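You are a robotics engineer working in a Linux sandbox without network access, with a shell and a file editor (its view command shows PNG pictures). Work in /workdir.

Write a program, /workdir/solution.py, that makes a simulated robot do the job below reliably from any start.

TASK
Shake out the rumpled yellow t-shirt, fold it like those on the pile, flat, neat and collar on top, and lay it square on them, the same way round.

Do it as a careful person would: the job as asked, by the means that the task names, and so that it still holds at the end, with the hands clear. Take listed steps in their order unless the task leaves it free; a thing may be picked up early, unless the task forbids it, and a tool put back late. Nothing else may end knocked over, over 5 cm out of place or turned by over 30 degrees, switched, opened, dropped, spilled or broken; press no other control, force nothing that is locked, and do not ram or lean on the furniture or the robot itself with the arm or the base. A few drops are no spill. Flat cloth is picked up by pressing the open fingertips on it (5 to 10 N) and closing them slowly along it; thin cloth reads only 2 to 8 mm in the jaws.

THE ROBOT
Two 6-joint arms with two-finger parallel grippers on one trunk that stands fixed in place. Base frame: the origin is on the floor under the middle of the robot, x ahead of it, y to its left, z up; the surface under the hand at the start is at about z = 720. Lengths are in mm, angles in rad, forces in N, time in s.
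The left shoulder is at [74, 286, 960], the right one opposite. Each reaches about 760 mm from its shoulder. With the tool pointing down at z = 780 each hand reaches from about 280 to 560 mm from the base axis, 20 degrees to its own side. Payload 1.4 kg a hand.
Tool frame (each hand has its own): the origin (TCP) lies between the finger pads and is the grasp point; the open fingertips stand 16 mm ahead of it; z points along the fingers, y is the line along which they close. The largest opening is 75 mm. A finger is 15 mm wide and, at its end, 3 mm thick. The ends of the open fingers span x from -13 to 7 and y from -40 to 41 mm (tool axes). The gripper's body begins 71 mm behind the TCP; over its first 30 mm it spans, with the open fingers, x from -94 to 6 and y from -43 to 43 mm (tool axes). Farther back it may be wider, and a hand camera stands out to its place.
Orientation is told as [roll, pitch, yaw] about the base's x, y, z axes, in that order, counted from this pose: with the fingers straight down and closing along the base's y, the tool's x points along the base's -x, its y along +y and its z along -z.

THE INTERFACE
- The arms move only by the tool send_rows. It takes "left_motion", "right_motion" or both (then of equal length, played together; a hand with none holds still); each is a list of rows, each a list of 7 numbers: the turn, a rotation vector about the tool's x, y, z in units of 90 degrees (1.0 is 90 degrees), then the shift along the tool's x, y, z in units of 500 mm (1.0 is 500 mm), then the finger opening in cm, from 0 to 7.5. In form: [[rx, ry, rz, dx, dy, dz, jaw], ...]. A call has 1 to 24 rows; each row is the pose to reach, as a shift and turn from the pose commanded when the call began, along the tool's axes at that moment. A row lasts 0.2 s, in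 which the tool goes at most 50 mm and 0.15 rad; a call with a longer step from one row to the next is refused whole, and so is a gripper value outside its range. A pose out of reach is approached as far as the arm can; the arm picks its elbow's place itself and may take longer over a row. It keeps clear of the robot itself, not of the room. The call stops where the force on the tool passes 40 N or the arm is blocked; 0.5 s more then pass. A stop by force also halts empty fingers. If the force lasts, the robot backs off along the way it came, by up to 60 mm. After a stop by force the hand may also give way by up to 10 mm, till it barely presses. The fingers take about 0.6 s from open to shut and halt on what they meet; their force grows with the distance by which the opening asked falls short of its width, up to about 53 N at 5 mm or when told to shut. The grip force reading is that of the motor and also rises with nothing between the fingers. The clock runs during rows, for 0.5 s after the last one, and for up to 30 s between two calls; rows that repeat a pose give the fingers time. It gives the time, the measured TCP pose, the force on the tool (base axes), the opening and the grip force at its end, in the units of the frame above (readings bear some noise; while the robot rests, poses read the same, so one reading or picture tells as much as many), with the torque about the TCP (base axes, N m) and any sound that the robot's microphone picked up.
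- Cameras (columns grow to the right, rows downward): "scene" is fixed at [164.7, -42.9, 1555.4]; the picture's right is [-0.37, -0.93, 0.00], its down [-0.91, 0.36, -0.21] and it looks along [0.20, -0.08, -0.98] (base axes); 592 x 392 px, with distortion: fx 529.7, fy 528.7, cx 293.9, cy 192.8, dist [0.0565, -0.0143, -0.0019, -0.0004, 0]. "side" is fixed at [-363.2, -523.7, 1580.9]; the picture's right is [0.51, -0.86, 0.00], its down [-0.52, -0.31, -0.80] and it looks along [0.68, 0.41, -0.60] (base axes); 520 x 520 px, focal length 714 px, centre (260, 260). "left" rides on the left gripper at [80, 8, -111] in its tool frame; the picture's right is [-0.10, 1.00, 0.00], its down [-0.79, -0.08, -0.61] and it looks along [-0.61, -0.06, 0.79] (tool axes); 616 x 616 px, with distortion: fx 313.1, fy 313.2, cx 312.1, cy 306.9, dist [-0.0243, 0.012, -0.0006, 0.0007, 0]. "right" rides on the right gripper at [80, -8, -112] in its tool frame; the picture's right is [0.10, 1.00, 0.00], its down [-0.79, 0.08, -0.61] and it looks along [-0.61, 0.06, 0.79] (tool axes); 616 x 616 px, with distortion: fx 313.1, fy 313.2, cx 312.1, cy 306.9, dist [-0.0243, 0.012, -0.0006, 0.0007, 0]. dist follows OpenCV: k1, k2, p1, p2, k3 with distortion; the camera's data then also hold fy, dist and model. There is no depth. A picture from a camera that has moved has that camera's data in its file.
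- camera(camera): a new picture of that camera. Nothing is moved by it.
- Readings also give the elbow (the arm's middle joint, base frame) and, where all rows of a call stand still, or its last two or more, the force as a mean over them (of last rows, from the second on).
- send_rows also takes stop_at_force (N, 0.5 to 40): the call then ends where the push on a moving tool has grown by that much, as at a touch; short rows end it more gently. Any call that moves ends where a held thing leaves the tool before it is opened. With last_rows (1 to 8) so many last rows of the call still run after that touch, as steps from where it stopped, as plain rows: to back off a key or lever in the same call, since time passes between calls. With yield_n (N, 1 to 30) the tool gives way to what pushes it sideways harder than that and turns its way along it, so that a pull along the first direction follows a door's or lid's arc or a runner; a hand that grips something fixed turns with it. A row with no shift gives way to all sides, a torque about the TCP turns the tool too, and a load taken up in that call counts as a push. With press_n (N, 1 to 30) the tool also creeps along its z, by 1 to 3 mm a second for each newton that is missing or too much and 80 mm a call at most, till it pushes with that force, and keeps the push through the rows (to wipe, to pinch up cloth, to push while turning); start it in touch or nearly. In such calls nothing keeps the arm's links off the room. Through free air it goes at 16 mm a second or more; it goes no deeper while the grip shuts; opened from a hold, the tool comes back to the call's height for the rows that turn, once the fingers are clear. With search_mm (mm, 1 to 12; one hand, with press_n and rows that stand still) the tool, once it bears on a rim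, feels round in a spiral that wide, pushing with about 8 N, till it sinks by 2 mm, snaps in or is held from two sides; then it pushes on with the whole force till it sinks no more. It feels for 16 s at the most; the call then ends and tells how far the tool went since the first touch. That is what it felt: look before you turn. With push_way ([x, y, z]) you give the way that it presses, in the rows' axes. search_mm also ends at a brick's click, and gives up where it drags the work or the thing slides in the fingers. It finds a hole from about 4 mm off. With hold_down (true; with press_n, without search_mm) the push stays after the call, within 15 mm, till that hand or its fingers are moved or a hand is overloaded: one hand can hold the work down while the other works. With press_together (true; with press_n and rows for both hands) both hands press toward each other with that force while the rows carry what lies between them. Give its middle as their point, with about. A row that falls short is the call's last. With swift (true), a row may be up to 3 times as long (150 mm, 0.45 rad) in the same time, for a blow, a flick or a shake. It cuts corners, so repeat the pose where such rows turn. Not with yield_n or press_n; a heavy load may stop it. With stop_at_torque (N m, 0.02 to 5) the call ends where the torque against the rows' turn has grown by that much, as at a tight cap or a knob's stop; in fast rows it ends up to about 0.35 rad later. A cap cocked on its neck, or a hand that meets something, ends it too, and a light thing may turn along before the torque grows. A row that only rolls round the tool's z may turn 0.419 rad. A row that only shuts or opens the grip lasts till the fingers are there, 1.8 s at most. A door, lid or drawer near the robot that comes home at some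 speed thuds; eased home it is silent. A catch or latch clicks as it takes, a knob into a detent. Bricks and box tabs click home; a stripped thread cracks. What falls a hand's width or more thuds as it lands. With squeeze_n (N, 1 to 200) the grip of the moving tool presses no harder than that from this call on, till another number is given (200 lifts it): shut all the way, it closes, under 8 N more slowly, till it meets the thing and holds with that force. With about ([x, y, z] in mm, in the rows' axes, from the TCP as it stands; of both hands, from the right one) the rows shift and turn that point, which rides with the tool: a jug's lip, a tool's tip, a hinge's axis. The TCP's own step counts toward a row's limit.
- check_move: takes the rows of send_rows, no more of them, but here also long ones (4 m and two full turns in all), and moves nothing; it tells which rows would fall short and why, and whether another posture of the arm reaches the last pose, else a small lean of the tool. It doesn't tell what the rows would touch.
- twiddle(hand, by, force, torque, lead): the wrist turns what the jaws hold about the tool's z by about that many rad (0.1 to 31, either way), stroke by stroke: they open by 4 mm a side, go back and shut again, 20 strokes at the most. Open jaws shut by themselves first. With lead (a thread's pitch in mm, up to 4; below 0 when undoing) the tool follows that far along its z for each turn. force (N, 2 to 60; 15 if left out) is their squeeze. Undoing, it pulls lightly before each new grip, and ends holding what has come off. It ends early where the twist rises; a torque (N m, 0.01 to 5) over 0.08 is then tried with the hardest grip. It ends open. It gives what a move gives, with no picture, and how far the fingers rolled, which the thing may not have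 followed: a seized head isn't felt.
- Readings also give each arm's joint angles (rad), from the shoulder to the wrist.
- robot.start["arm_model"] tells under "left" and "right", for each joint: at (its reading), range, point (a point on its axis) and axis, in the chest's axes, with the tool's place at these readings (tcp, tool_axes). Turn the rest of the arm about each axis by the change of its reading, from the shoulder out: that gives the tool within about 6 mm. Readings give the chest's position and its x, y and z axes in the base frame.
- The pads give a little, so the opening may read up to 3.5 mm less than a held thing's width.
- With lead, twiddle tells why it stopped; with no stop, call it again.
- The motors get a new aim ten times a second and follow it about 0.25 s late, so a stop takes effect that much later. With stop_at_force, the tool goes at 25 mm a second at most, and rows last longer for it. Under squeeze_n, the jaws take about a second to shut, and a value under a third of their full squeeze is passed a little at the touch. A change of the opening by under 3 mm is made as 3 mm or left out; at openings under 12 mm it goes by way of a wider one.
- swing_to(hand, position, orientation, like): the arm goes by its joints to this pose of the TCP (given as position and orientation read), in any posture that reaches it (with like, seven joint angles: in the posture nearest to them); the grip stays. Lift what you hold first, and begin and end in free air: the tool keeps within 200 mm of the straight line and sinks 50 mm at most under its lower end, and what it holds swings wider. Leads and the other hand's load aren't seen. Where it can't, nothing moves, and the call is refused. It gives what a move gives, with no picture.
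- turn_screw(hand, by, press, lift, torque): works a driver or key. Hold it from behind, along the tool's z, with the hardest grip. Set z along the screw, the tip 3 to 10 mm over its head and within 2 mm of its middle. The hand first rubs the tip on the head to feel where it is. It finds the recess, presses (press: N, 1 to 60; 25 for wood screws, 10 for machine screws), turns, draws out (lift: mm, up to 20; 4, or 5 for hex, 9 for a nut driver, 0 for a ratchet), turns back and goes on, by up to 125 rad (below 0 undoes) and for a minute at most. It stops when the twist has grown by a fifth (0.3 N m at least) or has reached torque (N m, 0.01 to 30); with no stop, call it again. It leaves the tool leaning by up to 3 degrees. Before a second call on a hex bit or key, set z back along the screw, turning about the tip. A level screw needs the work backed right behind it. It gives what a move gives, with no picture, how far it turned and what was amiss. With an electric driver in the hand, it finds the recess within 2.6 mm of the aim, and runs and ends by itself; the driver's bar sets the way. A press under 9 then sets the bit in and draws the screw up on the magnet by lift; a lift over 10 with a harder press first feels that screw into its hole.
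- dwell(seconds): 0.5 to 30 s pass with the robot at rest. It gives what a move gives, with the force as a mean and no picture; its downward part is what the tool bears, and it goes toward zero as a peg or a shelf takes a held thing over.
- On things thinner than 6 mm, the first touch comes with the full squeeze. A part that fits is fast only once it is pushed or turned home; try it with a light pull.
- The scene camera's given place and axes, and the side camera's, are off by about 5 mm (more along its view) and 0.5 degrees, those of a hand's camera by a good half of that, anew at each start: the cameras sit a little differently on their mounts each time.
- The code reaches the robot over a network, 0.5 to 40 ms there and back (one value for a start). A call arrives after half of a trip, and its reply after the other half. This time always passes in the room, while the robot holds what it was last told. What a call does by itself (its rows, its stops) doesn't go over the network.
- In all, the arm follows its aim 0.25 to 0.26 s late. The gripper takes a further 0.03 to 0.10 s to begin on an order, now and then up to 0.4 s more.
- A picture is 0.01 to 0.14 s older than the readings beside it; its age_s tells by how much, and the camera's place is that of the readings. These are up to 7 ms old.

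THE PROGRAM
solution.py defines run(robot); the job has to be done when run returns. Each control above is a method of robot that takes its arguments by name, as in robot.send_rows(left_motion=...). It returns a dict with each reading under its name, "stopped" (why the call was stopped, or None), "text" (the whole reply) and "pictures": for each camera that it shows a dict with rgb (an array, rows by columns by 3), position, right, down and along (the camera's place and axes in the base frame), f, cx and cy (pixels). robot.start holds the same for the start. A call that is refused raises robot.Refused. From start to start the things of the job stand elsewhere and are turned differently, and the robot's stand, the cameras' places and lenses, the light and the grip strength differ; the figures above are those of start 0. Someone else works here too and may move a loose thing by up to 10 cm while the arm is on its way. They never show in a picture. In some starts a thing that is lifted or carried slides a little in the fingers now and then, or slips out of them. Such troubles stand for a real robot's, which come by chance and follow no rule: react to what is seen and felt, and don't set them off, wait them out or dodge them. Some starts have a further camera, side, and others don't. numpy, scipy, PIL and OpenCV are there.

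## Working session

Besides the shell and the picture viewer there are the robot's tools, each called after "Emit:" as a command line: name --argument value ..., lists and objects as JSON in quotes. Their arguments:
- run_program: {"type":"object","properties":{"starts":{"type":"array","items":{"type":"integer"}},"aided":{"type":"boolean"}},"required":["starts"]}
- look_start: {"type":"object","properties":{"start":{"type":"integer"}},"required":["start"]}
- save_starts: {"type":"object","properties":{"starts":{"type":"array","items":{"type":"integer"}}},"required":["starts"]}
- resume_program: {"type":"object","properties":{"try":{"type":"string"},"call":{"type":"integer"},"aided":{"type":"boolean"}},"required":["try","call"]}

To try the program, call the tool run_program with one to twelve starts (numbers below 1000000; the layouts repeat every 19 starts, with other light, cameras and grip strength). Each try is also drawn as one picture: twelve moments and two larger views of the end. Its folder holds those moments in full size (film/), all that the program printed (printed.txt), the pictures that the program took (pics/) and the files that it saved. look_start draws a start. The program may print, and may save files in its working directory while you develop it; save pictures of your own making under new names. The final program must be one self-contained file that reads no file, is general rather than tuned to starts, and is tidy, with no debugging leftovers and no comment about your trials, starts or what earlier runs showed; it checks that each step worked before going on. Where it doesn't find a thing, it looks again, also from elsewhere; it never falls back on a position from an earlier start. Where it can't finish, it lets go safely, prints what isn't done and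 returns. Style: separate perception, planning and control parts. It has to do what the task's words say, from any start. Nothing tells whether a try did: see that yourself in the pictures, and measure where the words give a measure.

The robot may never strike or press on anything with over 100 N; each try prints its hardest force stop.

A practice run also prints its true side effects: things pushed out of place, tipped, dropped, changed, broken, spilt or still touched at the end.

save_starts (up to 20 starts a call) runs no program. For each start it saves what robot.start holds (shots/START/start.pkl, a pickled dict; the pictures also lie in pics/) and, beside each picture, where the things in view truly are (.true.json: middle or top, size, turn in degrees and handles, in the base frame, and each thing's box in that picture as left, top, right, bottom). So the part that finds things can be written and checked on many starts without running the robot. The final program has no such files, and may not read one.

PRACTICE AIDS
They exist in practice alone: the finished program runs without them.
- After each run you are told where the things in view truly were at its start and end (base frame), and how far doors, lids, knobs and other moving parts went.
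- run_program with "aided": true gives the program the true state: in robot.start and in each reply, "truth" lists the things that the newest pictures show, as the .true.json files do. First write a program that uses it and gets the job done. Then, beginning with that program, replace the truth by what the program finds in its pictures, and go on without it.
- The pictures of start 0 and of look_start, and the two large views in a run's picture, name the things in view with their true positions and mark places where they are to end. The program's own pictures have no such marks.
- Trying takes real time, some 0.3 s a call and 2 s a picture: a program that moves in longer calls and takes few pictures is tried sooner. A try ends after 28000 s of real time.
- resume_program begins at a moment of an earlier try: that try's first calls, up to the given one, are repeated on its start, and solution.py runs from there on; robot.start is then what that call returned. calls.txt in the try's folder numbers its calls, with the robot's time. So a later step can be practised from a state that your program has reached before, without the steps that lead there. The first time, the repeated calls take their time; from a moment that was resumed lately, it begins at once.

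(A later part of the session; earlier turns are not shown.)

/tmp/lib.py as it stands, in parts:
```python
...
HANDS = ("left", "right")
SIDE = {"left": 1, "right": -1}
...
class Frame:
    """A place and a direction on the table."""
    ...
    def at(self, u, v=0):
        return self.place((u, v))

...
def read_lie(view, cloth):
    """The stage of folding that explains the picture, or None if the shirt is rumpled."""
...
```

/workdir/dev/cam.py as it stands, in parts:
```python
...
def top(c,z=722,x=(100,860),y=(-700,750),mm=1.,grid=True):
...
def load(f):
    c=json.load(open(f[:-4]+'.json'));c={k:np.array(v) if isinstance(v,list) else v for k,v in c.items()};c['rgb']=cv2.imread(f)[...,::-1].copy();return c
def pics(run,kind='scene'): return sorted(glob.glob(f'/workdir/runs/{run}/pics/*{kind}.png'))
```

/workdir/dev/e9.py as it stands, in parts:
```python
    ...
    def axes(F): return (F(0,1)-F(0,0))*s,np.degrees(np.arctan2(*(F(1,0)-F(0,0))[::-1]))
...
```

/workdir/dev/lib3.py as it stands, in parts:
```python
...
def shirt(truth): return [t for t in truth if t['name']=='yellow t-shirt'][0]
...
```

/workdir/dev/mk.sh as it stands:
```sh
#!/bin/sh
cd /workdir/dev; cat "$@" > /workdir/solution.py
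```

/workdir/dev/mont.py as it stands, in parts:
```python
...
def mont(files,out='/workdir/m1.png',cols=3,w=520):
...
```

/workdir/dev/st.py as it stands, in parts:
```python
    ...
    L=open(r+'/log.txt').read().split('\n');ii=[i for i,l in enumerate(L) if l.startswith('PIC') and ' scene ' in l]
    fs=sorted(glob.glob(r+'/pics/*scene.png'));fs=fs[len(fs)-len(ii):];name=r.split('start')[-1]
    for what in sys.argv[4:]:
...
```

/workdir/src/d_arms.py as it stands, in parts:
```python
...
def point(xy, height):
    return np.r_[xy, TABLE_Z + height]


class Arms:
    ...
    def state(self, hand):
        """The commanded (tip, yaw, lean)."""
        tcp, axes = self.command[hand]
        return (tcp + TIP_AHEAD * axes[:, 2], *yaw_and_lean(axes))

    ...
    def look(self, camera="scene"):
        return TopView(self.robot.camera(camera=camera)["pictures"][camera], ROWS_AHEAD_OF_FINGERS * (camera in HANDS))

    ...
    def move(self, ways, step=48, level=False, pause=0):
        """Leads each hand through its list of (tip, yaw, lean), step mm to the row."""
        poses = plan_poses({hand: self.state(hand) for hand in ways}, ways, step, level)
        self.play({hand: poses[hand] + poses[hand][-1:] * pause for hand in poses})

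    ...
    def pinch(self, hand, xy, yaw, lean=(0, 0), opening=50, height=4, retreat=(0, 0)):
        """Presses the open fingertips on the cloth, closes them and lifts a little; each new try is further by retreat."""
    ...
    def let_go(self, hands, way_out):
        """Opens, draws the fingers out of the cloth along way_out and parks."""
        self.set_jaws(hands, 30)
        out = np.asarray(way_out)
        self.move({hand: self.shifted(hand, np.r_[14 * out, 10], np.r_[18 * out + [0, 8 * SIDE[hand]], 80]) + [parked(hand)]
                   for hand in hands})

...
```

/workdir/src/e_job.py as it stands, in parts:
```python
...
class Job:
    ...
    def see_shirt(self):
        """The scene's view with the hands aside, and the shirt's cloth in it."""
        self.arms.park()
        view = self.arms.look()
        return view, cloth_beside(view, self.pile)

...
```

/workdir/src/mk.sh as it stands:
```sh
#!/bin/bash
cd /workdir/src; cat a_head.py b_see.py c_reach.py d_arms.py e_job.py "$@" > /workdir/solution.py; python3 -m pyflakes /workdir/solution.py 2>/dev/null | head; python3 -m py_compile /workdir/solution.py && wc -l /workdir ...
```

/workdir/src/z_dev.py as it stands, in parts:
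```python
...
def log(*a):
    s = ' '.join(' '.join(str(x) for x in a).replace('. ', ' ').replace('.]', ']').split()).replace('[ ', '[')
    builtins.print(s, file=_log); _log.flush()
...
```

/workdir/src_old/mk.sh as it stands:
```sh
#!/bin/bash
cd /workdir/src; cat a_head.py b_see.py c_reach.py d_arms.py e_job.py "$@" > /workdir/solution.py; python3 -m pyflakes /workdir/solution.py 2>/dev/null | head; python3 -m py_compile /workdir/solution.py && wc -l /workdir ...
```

View /workdir/m1.png

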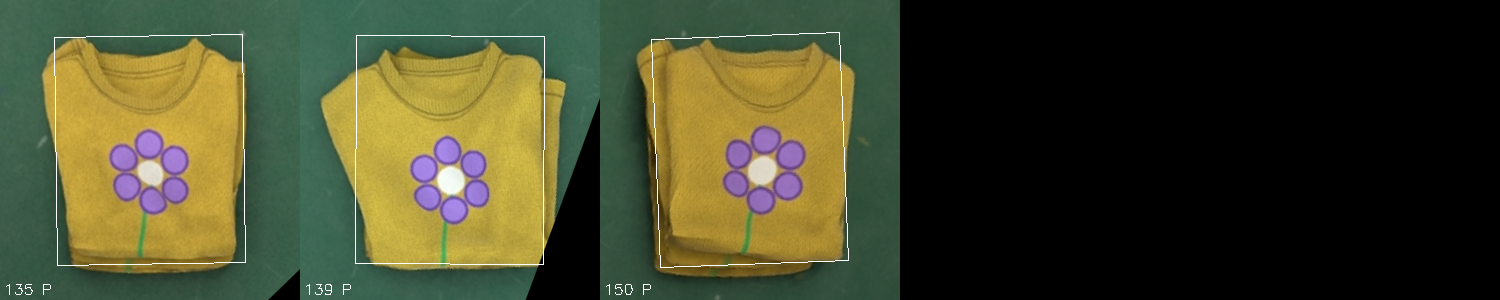

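```bash
cd /workdir/src; cat > x3.py <<'E'

import os
def _run(robot):
    s = int(os.getcwd().split('_start')[-1]); n = VARS[s]
    job = Job(robot); arms = job.arms; job.pile = Frame(370, -440, 0)
    view, cloth = job.see_shirt(); lie = read_lie(view, cloth); shirt = lie.frame
    (u, v), yaw, path = VAR[n]; log('V', n, u, v, yaw)
    for hand in HANDS:
        arms.pinch(hand, shirt.at(u, v * SIDE[hand]), shirt.yaw - yaw * SIDE[hand], opening=45, retreat=5 * np.sign(220 - u) * shirt.axes[0])
    half = np.linalg.norm(arms.state('left')[0] - arms.state('right')[0]) / 2; y = shirt.at(u)[1]
    for part in path:
        arms.move({hand: [(point((x, y + SIDE[hand] * (half + 4)), z), -yaw * SIDE[hand], (lx, 0)) for x, z, lx in part] for hand in HANDS}, step=40)
        if part is not path[-1]: arms.look('side' if 'side' in robot.start['pictures'] else 'scene')
    arms.let_go(HANDS, (np.sign(220 - u), 0))
S = [[(560, 150, 0), (480, 330, -30), (470, 450, -50), (690, 450, -70)], [(650, 380, -60), (540, 270, -30), (380, 120, 0), (270, 40, 0), (235, 18, 0)]]
S2 = [[(520, 150, 0), (450, 300, -30), (450, 400, -50), (690, 400, -70)], [(650, 330, -60), (540, 220, -30), (400, 100, 0), (320, 40, 0), (290, 18, 0)]]
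H = [[(280, 150, 0), (380, 330, -10), (400, 460, -30), (210, 460, 0)], [(240, 400, 0), (340, 290, 0), (480, 140, 0), (590, 45, 0), (635, 18, 0)]]
VAR = [((395, 125), 90, S), ((352, 205), 90, S2), ((40, 135), 90, H), ((352, 205), 0, S2), ((375, 165), 90, S), ((40, 100), 90, H)]
VARS = {152: 0, 153: 1, 154: 2, 155: 3, 157: 4, 161: 5, 158: 0, 159: 1, 162: 4, 171: 2, 172: 3, 174: 5}
E
./mk.sh z_dev.py x3.py
```

```text
860 /workdir/solution.py
```

Emit:
run_program --starts '[152,153,154,155,157,161,158,159]'

```text
start 152: the program ran to its end; ended at 41 s after 21 calls; force stops 0; side effects: none; picture: runs/019_start152/film.png
truly, at the start (base frame, mm): yellow t-shirt middle [422.0, -74.0, 722.0], its own corners (two of the hem, then the upper outer ends) [[198.0, 102.0, 722.0], [183.0, -230.0, 722.0], [525.0, -332.0, 723.0], [548.0, 172.0, 723.0]], the middle of its top edge [625.0, -84.0, 722.0], 100% lying open; checked tea towel middle [364.0, 360.0, 733.0], its own corners [[203.0, 254.0, 721.0], [487.0, 213.0, 721.0], [517.0, 466.0, 721.0], [240.0, 479.0, 721.0]], 48% lying open; folded yellow t-shirt middle [371.0, -488.0, 751.0], turned -89.0 degrees; folded yellow t-shirt middle [369.0, -485.0, 730.0], turned -91.0 degrees
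truly, at the end (base frame, mm): yellow t-shirt middle [360.0, -67.0, 727.0], its own corners (two of the hem, then the upper outer ends) [[552.0, 112.0, 726.0], [590.0, -191.0, 729.0], [312.0, -194.0, 721.0], [250.0, 16.0, 721.0]], the middle of its top edge [174.0, -86.0, 722.0], 80% lying open; folded yellow t-shirt middle [371.0, -488.0, 751.0], turned -89.0 degrees; checked tea towel middle [364.0, 360.0, 733.0], its own corners [[203.0, 254.0, 721.0], [487.0, 213.0, 721.0], [517.0, 466.0, 721.0], [240.0, 479.0, 721.0]], 48% lying open; folded yellow t-shirt middle [369.0, -485.0, 730.0], turned -91.0 degrees

start 153: the program ran to its end; ended at 37 s after 19 calls; force stops 0; side effects: none; picture: runs/019_start153/film.png
truly, at the start (base frame, mm): yellow t-shirt middle [421.0, 15.0, 722.0], its own corners (two of the hem, then the upper outer ends) [[183.0, 172.0, 722.0], [197.0, -161.0, 722.0], [546.0, -232.0, 722.0], [525.0, 272.0, 723.0]], the middle of its top edge [624.0, 24.0, 722.0], 100% lying open; folded yellow t-shirt middle [371.0, -388.0, 751.0], turned -89.0 degrees; folded yellow t-shirt middle [369.0, -385.0, 730.0], turned -91.0 degrees; checked tea towel middle [364.0, 460.0, 733.0], its own corners [[203.0, 354.0, 721.0], [487.0, 314.0, 721.0], [517.0, 567.0, 721.0], [239.0, 579.0, 721.0]], 48% lying open
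truly, at the end (base frame, mm): yellow t-shirt middle [390.0, 21.0, 725.0], its own corners (two of the hem, then the upper outer ends) [[605.0, 182.0, 722.0], [591.0, -144.0, 722.0], [289.0, -225.0, 735.0], [282.0, 268.0, 736.0]], the middle of its top edge [364.0, 24.0, 726.0], 79% lying open; folded yellow t-shirt middle [371.0, -388.0, 751.0], turned -89.0 degrees; checked tea towel middle [364.0, 460.0, 733.0], its own corners [[203.0, 354.0, 721.0], [487.0, 314.0, 721.0], [517.0, 567.0, 721.0], [239.0, 579.0, 721.0]], 48% lying open; folded yellow t-shirt middle [369.0, -385.0, 730.0], turned -91.0 degrees

start 154: the program ran to its end; ended at 39 s after 19 calls; force stops 0; side effects: none; picture: runs/019_start154/film.png
truly, at the start (base frame, mm): yellow t-shirt middle [428.0, -19.0, 722.0], its own corners (two of the hem, then the upper outer ends) [[202.0, 154.0, 722.0], [192.0, -179.0, 722.0], [535.0, -275.0, 722.0], [550.0, 229.0, 723.0]], the middle of its top edge [631.0, -25.0, 722.0], 100% lying open; folded yellow t-shirt middle [371.0, -438.0, 751.0], turned -89.0 degrees; folded yellow t-shirt middle [369.0, -435.0, 730.0], turned -91.0 degrees; checked tea towel middle [364.0, 410.0, 733.0], its own corners [[203.0, 304.0, 721.0], [487.0, 263.0, 721.0], [517.0, 516.0, 721.0], [240.0, 529.0, 721.0]], 48% lying open
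truly, at the end (base frame, mm): yellow t-shirt middle [475.0, -10.0, 725.0], its own corners (two of the hem, then the upper outer ends) [[621.0, 156.0, 727.0], [591.0, -162.0, 729.0], [360.0, -247.0, 725.0], [348.0, 181.0, 726.0]], the middle of its top edge [279.0, -2.0, 722.0], 84% lying open; folded yellow t-shirt middle [371.0, -438.0, 751.0], turned -89.0 degrees; checked tea towel middle [364.0, 410.0, 733.0], its own corners [[203.0, 304.0, 721.0], [487.0, 263.0, 721.0], [517.0, 516.0, 721.0], [240.0, 529.0, 721.0]], 48% lying open; folded yellow t-shirt middle [369.0, -435.0, 730.0], turned -91.0 degrees

start 155: the program ran to its end; ended at 36 s after 19 calls; force stops 0; side effects: none; picture: runs/019_start155/film.png
truly, at the start (base frame, mm): yellow t-shirt middle [434.0, 25.0, 722.0], its own corners (two of the hem, then the upper outer ends) [[200.0, 187.0, 722.0], [206.0, -146.0, 722.0], [554.0, -225.0, 723.0], [544.0, 279.0, 723.0]], the middle of its top edge [637.0, 29.0, 722.0], 100% lying open; folded yellow t-shirt middle [371.0, -388.0, 751.0], turned -89.0 degrees; folded yellow t-shirt middle [369.0, -385.0, 730.0], turned -91.0 degrees; checked tea towel middle [364.0, 460.0, 733.0], its own corners [[203.0, 354.0, 721.0], [487.0, 313.0, 721.0], [517.0, 566.0, 721.0], [240.0, 579.0, 721.0]], 48% lying open
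truly, at the end (base frame, mm): yellow t-shirt middle [384.0, 33.0, 726.0], its own corners (two of the hem, then the upper outer ends) [[601.0, 184.0, 722.0], [582.0, -131.0, 722.0], [295.0, -181.0, 732.0], [294.0, 267.0, 736.0]], the middle of its top edge [355.0, 42.0, 726.0], 77% lying open; folded yellow t-shirt middle [371.0, -388.0, 751.0], turned -89.0 degrees; checked tea towel middle [364.0, 460.0, 733.0], its own corners [[203.0, 354.0, 721.0], [487.0, 313.0, 721.0], [517.0, 566.0, 721.0], [240.0, 579.0, 721.0]], 48% lying open; folded yellow t-shirt middle [369.0, -385.0, 730.0], turned -91.0 degrees

start 157: the program crashed; ended at 12 s after 8 calls; force stops 0; side effects: paint tee is still touched; picture: runs/019_start157/film.png
truly, at the start (base frame, mm): yellow t-shirt middle [435.0, -31.0, 722.0], its own corners (two of the hem, then the upper outer ends) [[215.0, 151.0, 722.0], [193.0, -182.0, 722.0], [533.0, -290.0, 723.0], [566.0, 214.0, 723.0]], the middle of its top edge [638.0, -44.0, 722.0], 100% lying open; folded yellow t-shirt middle [371.0, -438.0, 751.0], turned -89.0 degrees; folded yellow t-shirt middle [369.0, -435.0, 730.0], turned -91.0 degrees; checked tea towel middle [364.0, 410.0, 733.0], its own corners [[203.0, 304.0, 721.0], [487.0, 263.0, 721.0], [517.0, 516.0, 721.0], [240.0, 529.0, 721.0]], 48% lying open
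truly, at the end (base frame, mm): yellow t-shirt middle [447.0, -25.0, 723.0], its own corners (two of the hem, then the upper outer ends) [[236.0, 166.0, 722.0], [199.0, -165.0, 723.0], [536.0, -287.0, 722.0], [592.0, 206.0, 722.0]], the middle of its top edge [639.0, -41.0, 722.0], 100% lying open; folded yellow t-shirt middle [371.0, -438.0, 751.0], turned -89.0 degrees; folded yellow t-shirt middle [369.0, -435.0, 730.0], turned -91.0 degrees; checked tea towel middle [364.0, 410.0, 733.0], its own corners [[203.0, 304.0, 721.0], [487.0, 263.0, 721.0], [517.0, 516.0, 721.0], [240.0, 529.0, 721.0]], 48% lying open
Traceback (most recent call last):
  File "solution.py", line 837, in run
    try: _run(_Robot(robot))
         ~~~~^^^^^^^^^^^^^^^
  File "solution.py", line 850, in _run
    arms.pinch(hand, shirt.at(u, v * SIDE[hand]), shirt.yaw - yaw * SIDE[hand], opening=45, retreat=5 * np.sign(220 - u) * shirt.axes[0])
    ~~~~~~~~~~^^^^^^^^^^^^^^^^^^^^^^^^^^^^^^^^^^^^^^^^^^^^^^^^^^^^^^^^^^^^^^^^^^^^^^^^^^^^^^^^^^^^^^^^^^^^^^^^^^^^^^^^^^^^^^^^^^^^^^^^^^^
  File "solution.py", line 476, in pinch
    self.rise(hand, 24)
    ~~~~~~~~~^^^^^^^^^^
  File "solution.py", line 803, in g
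    r = f(s, *a, **k); fn(s, r, *a, **k); return r
  File "solution.py", line 457, in rise
    self.play({hand: [(tcp + [0, 0, height * share], axes) for share in (1 / 3, 2 / 3, 1)]})
    ~~~~~~~~~^^^^^^^^^^^^^^^^^^^^^^^^^^^^^^^^^^^^^^^^^^^^^^^^^^^^^^^^^^^^^^^^^^^^^^^^^^^^^^^
  File "solution.py", line 429, in play
    raise Failed(f"the {lagging[0]} hand did not get to its place")
<run_path>.Failed: the left hand did not get to its place

start 161: the program crashed; ended at 18 s after 8 calls; force stops 0; side effects: paint tee is still touched; picture: runs/019_start161/film.png
truly, at the start (base frame, mm): yellow t-shirt middle [437.0, -45.0, 722.0], its own corners (two of the hem, then the upper outer ends) [[205.0, 121.0, 722.0], [206.0, -212.0, 722.0], [553.0, -297.0, 723.0], [551.0, 208.0, 723.0]], the middle of its top edge [640.0, -45.0, 722.0], 100% lying open; folded yellow t-shirt middle [371.0, -438.0, 751.0], turned -89.0 degrees; checked tea towel middle [364.0, 410.0, 733.0], its own corners [[203.0, 304.0, 721.0], [487.0, 263.0, 721.0], [517.0, 516.0, 721.0], [240.0, 529.0, 721.0]], 48% lying open; folded yellow t-shirt middle [369.0, -435.0, 730.0], turned -91.0 degrees
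truly, at the end (base frame, mm): yellow t-shirt middle [431.0, -42.0, 723.0], its own corners (two of the hem, then the upper outer ends) [[214.0, 107.0, 732.0], [200.0, -207.0, 723.0], [549.0, -292.0, 722.0], [538.0, 211.0, 722.0]], the middle of its top edge [632.0, -38.0, 722.0], 100% lying open; folded yellow t-shirt middle [369.0, -435.0, 730.0], turned -91.0 degrees; folded yellow t-shirt middle [371.0, -438.0, 751.0], turned -89.0 degrees; checked tea towel middle [364.0, 410.0, 733.0], its own corners [[203.0, 304.0, 721.0], [487.0, 263.0, 721.0], [517.0, 516.0, 721.0], [240.0, 529.0, 721.0]], 48% lying open
Traceback (most recent call last):
  File "solution.py", line 837, in run
    try: _run(_Robot(robot))
         ~~~~^^^^^^^^^^^^^^^
  File "solution.py", line 850, in _run
    arms.pinch(hand, shirt.at(u, v * SIDE[hand]), shirt.yaw - yaw * SIDE[hand], opening=45, retreat=5 * np.sign(220 - u) * shirt.axes[0])
    ~~~~~~~~~~^^^^^^^^^^^^^^^^^^^^^^^^^^^^^^^^^^^^^^^^^^^^^^^^^^^^^^^^^^^^^^^^^^^^^^^^^^^^^^^^^^^^^^^^^^^^^^^^^^^^^^^^^^^^^^^^^^^^^^^^^^^
  File "solution.py", line 472, in pinch
    self.hover(hand, place, yaw, lean, opening, height)
    ~~~~~~~~~~^^^^^^^^^^^^^^^^^^^^^^^^^^^^^^^^^^^^^^^^^
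  File "solution.py", line 465, in hover
    self.move({hand: [(point(xy, height + 45), yaw, lean)]})
    ~~~~~~~~~^^^^^^^^^^^^^^^^^^^^^^^^^^^^^^^^^^^^^^^^^^^^^^^
  File "solution.py", line 803, in g
    r = f(s, *a, **k); fn(s, r, *a, **k); return r
  File "solution.py", line 803, in g
    r = f(s, *a, **k); fn(s, r, *a, **k); return r
  File "solution.py", line 434, in move
    self.play({hand: poses[hand] + poses[hand][-1:] * pause for hand in poses})
    ~~~~~~~~~^^^^^^^^^^^^^^^^^^^^^^^^^^^^^^^^^^^^^^^^^^^^^^^^^^^^^^^^^^^^^^^^^^
  File "solution.py", line 429, in play
    raise Failed(f"the {lagging[0]} hand did not get to its place")
<run_path>.Failed: the right hand did not get to its place

start 158: the program crashed; ended at 51 s after 32 calls; force stops 0; side effects: paint tee is still touched; picture: runs/019_start158/film.png
truly, at the start (base frame, mm): yellow t-shirt middle [396.0, 24.0, 722.0], its own corners (two of the hem, then the upper outer ends) [[161.0, 185.0, 722.0], [169.0, -148.0, 722.0], [517.0, -225.0, 723.0], [505.0, 279.0, 723.0]], the middle of its top edge [599.0, 29.0, 722.0], 100% lying open; checked tea towel middle [364.0, 460.0, 733.0], its own corners [[203.0, 354.0, 721.0], [487.0, 313.0, 721.0], [517.0, 566.0, 721.0], [240.0, 579.0, 721.0]], 48% lying open; folded yellow t-shirt middle [371.0, -388.0, 751.0], turned -89.0 degrees; folded yellow t-shirt middle [369.0, -385.0, 730.0], turned -91.0 degrees
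truly, at the end (base frame, mm): yellow t-shirt middle [356.0, 29.0, 728.0], its own corners (two of the hem, then the upper outer ends) [[531.0, 210.0, 728.0], [571.0, -82.0, 723.0], [300.0, -170.0, 727.0], [324.0, 206.0, 725.0]], the middle of its top edge [292.0, -15.0, 748.0], 74% lying open; folded yellow t-shirt middle [369.0, -385.0, 730.0], turned -91.0 degrees; folded yellow t-shirt middle [371.0, -388.0, 751.0], turned -89.0 degrees; checked tea towel middle [364.0, 460.0, 733.0], its own corners [[203.0, 354.0, 721.0], [487.0, 313.0, 721.0], [517.0, 566.0, 721.0], [240.0, 579.0, 721.0]], 48% lying open
Traceback (most recent call last):
  File "solution.py", line 837, in run
    try: _run(_Robot(robot))
         ~~~~^^^^^^^^^^^^^^^
  File "solution.py", line 855, in _run
    arms.let_go(HANDS, (np.sign(220 - u), 0))
    ~~~~~~~~~~~^^^^^^^^^^^^^^^^^^^^^^^^^^^^^^
  File "solution.py", line 487, in let_go
    self.move({hand: self.shifted(hand, np.r_[14 * out, 10], np.r_[18 * out + [0, 8 * SIDE[hand]], 80]) + [parked(hand)]
    ~~~~~~~~~^^^^^^^^^^^^^^^^^^^^^^^^^^^^^^^^^^^^^^^^^^^^^^^^^^^^^^^^^^^^^^^^^^^^^^^^^^^^^^^^^^^^^^^^^^^^^^^^^^^^^^^^^^^
  File "solution.py", line 803, in g
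    r = f(s, *a, **k); fn(s, r, *a, **k); return r
  File "solution.py", line 803, in g
    r = f(s, *a, **k); fn(s, r, *a, **k); return r
  File "solution.py", line 434, in move
    self.play({hand: poses[hand] + poses[hand][-1:] * pause for hand in poses})
    ~~~~~~~~~^^^^^^^^^^^^^^^^^^^^^^^^^^^^^^^^^^^^^^^^^^^^^^^^^^^^^^^^^^^^^^^^^^
  File "solution.py", line 429, in play
    raise Failed(f"the {lagging[0]} hand did not get to its place")
<run_path>.Failed: the left hand did not get to its place

start 159: the program ran to its end; ended at 40 s after 27 calls; force stops 0; side effects: none; picture: runs/019_start159/film.png
truly, at the start (base frame, mm): yellow t-shirt middle [403.0, -28.0, 722.0], its own corners (two of the hem, then the upper outer ends) [[169.0, 135.0, 722.0], [174.0, -198.0, 722.0], [522.0, -279.0, 723.0], [514.0, 226.0, 723.0]], the middle of its top edge [606.0, -25.0, 722.0], 100% lying open; folded yellow t-shirt middle [371.0, -438.0, 751.0], turned -89.0 degrees; folded yellow t-shirt middle [369.0, -435.0, 730.0], turned -91.0 degrees; checked tea towel middle [364.0, 410.0, 733.0], its own corners [[203.0, 304.0, 721.0], [487.0, 263.0, 721.0], [517.0, 516.0, 721.0], [240.0, 529.0, 721.0]], 48% lying open
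truly, at the end (base frame, mm): yellow t-shirt middle [403.0, -22.0, 727.0], its own corners (two of the hem, then the upper outer ends) [[613.0, 132.0, 722.0], [608.0, -191.0, 729.0], [307.0, -238.0, 721.0], [271.0, 201.0, 729.0]], the middle of its top edge [371.0, -19.0, 726.0], 78% lying open; folded yellow t-shirt middle [371.0, -438.0, 751.0], turned -89.0 degrees; checked tea towel middle [364.0, 410.0, 733.0], its own corners [[203.0, 304.0, 721.0], [487.0, 263.0, 721.0], [517.0, 516.0, 721.0], [240.0, 529.0, 721.0]], 48% lying open; folded yellow t-shirt middle [369.0, -435.0, 730.0], turned -91.0 degrees
```

```bash
cd /workdir/dev; cat > last.py <<'E'
import sys,glob
from cam import *; from mont import mont
ims=[]
for r in sorted(glob.glob('/workdir/runs/'+sys.argv[1])):
    f=sorted(glob.glob(r+'/pics/*scene.png'))[-1]
    im=top(load(f),z=726,y=(-350,350),x=(140,720),mm=700/int(sys.argv[3]),grid=False);cv2.putText(im,r.split('start')[-1],(3,14),0,.5,(255,255,255),1);ims.append(im)
mont(ims,cols=int(sys.argv[2]),w=int(sys.argv[3]))
E
python3 last.py '019_*' 4 380; cd ..; for s in 157 161 158; do grep -vE "^(Trace|File|~|\^|try|last|arms|raise|PIC|self|r =|for)" runs/019_start$s/log.txt | tail -5 | cut -c1-260; done
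```

```text
> 0 see_shirt real 0
= read_lie Lie0 F(215,-25,-3.6) [] m0.001 fl[306 2]
V 4 375 165 90
! 4 left : row 2 (row 2: the arm can't take that pose from this posture; short by 8.0 mm and 0.035 rad)
[6] t=10 press |l [599 113 729] y-94 l[-1 48] d[-9 -3 -14] F[-0 1 4] w45.1 0
= read_lie Lie0 F(207,-34,0.1) [] m0.000 fl[305 0]
V 5 40 100 90
[5] t=8 press |l [247 66 722] y-90 l[-0 -0] d[-0 0 -2] F[-0 1 8] w45.1 0
[7] t=15 rose |l [248 66 734] y-90 l[-0 -0] d[1 0 -2] F[1 -1 -0] w3.7 13
! 8 right : row 13 (row 13: the arm would meet the other arm; short by 13.0 mm and 0.07 rad)
[25] t=34 press |r [564 -92 723] y91 l[1 -20] d[4 1 -1] F[2 0 7] w45.1 0
[27] t=41 rose |r [563 -88 724] y91 l[1 -20] d[3 5 -2] F[1 0 1] w3.2 59
[28] t=45 mv |l [690 159 1158] y-90 l[-70 -0] d[-0 -2 -12] F[-4 0 -2] w1.9 58 |r [688 -94 1166] y90 l[-76 -0] d[-2 3 -4] F[-4 -1 -2] w3.0 58
[30] t=49 mv |l [240 165 741] y-90 l[-0 -0] d[5 4 3] F[2 0 1] w1.9 57 |r [237 -99 735] y90 l[-0 -0] d[2 -2 -3] F[1 0 1] w3.0 58
! 32 left : row 1 (row 1: the arm would meet the other arm; short by 3.0 mm and 0.0 rad)
```

View /workdir/m1.png

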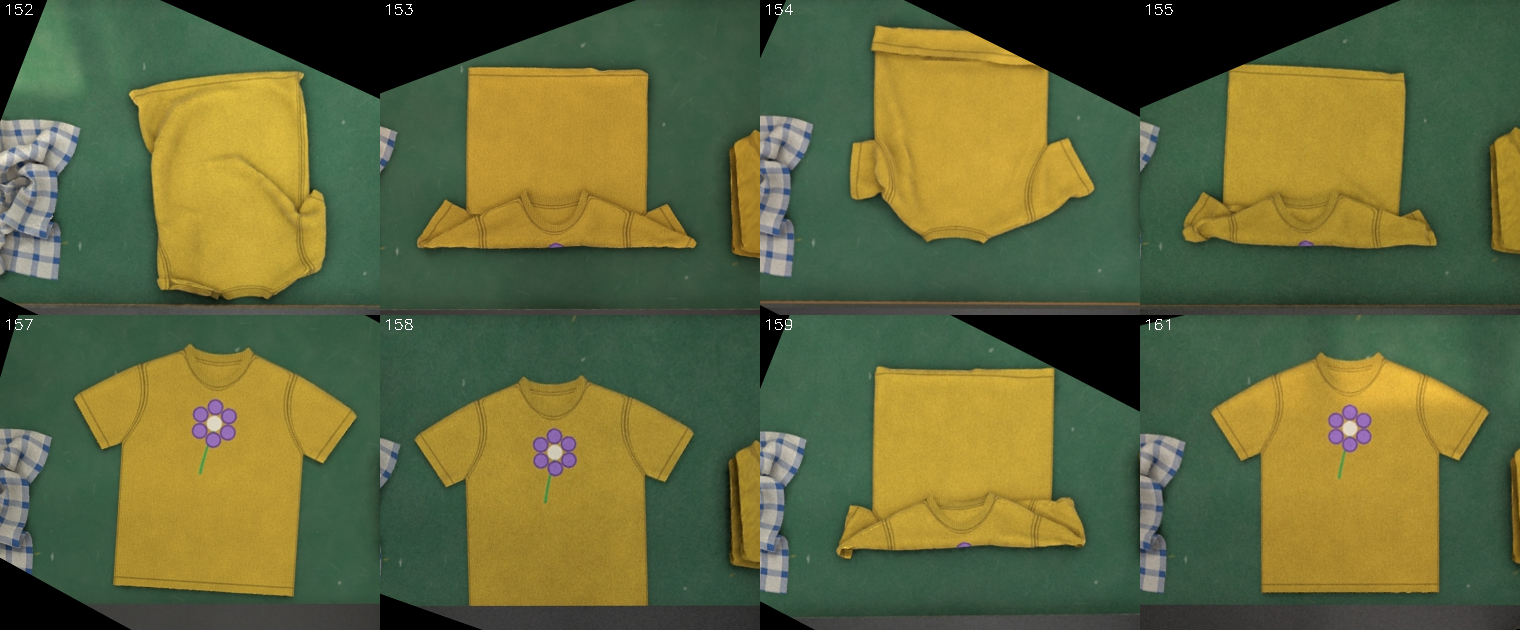

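```bash
cd /workdir; for s in 135 139 150 133 136 142; do echo "== $s"; grep -E "push \||! [0-9]+ \[" runs/016_start$s/log.txt | cut -c1-170; done; grep -i -m3 "stop" runs/016_start133/log.txt | cut -c1-300
```

```text
== 135
[53] t=90 push |r [362 -437 725] y-90 l[1 -18] d[-1 -4 -7] F[2 -1 -1] w75.1 0
[58] t=95 push |r [360 -329 725] y-90 l[1 -18] d[-1 -3 -7] F[0 -1 -1] w75.1 0
[63] t=100 push |r [361 -223 727] y-90 l[1 -18] d[-0 -4 -5] F[2 -1 -0] w75.1 0
[89] t=156 push |r [365 -133 726] y95 l[-1 18] d[-1 4 -6] F[2 3 -1] w75.1 0
[94] t=161 push |r [387 -239 726] y95 l[-1 18] d[-1 6 -6] F[1 1 0] w75.1 0
[99] t=167 push |r [394 -344 725] y95 l[-1 18] d[-2 5 -7] F[1 1 -0] w75.1 0
== 139
[70] t=109 push |r [353 -351 725] y-90 l[1 -18] d[1 -6 -7] F[0 -1 -1] w74.8 0
[75] t=114 push |r [354 -228 724] y-90 l[1 -18] d[-1 -4 -8] F[2 -1 -2] w74.8 0
[101] t=162 push |r [372 -159 730] y99 l[-2 18] d[1 5 -2] F[1 2 -0] w75.0 0
[106] t=167 push |r [360 -272 731] y99 l[-2 18] d[3 5 -1] F[2 2 -0] w75.0 0
== 150
[71] t=114 push |r [367 -296 724] y-90 l[1 -18] d[-4 0 -8] F[2 -1 -1] w74.5 0
[76] t=119 push |r [352 -223 723] y-90 l[1 -18] d[1 -5 -9] F[3 -2 3] w74.5 0
[102] t=165 push |r [384 -112 728] y95 l[-1 18] d[-1 7 -4] F[2 2 0] w74.5 0
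[107] t=170 push |r [403 -182 730] y95 l[-1 18] d[-3 5 -2] F[1 3 -2] w74.5 0
== 133
[70] t=121 push |r [370 -465 725] y-90 l[1 -18] d[1 -8 -7] F[1 -4 0] w75.0 0
! 75 [1 0 0] [-0 0 1] stopped in row 9 (right hand): the force on the tool passed its limit at 40 N (the readings are from after the stop); the commanded pose is now the 
== 136
[54] t=94 push |r [384 -404 721] y-90 l[1 -18] d[5 -8 -11] F[2 -4 -0] w74.6 0
! 59 [1 0 1] [0 1 1] stopped in row 6 (right hand): the force on the tool passed its limit at 40 N (the readings are from after the stop); the commanded pose is now the m
== 142
! 75 [1 0 0] [-0 0 1] stopped in row 9 (right hand): the force on the tool passed its limit at 40 N (the readings are from after the stop); the commanded pose is now the measured one
FAILED slide_pile the arms were stopped: stopped in row 9 (right hand): the force on the tool passed its limit at 40 N (the readings are from after the stop); the commanded pose is now the measured one
FAILED fetch_pile the arms were stopped: stopped in row 9 (right hand): the force on the tool passed its limit at 40 N (the readings are from after the stop); the commanded pose is now the measured one
```

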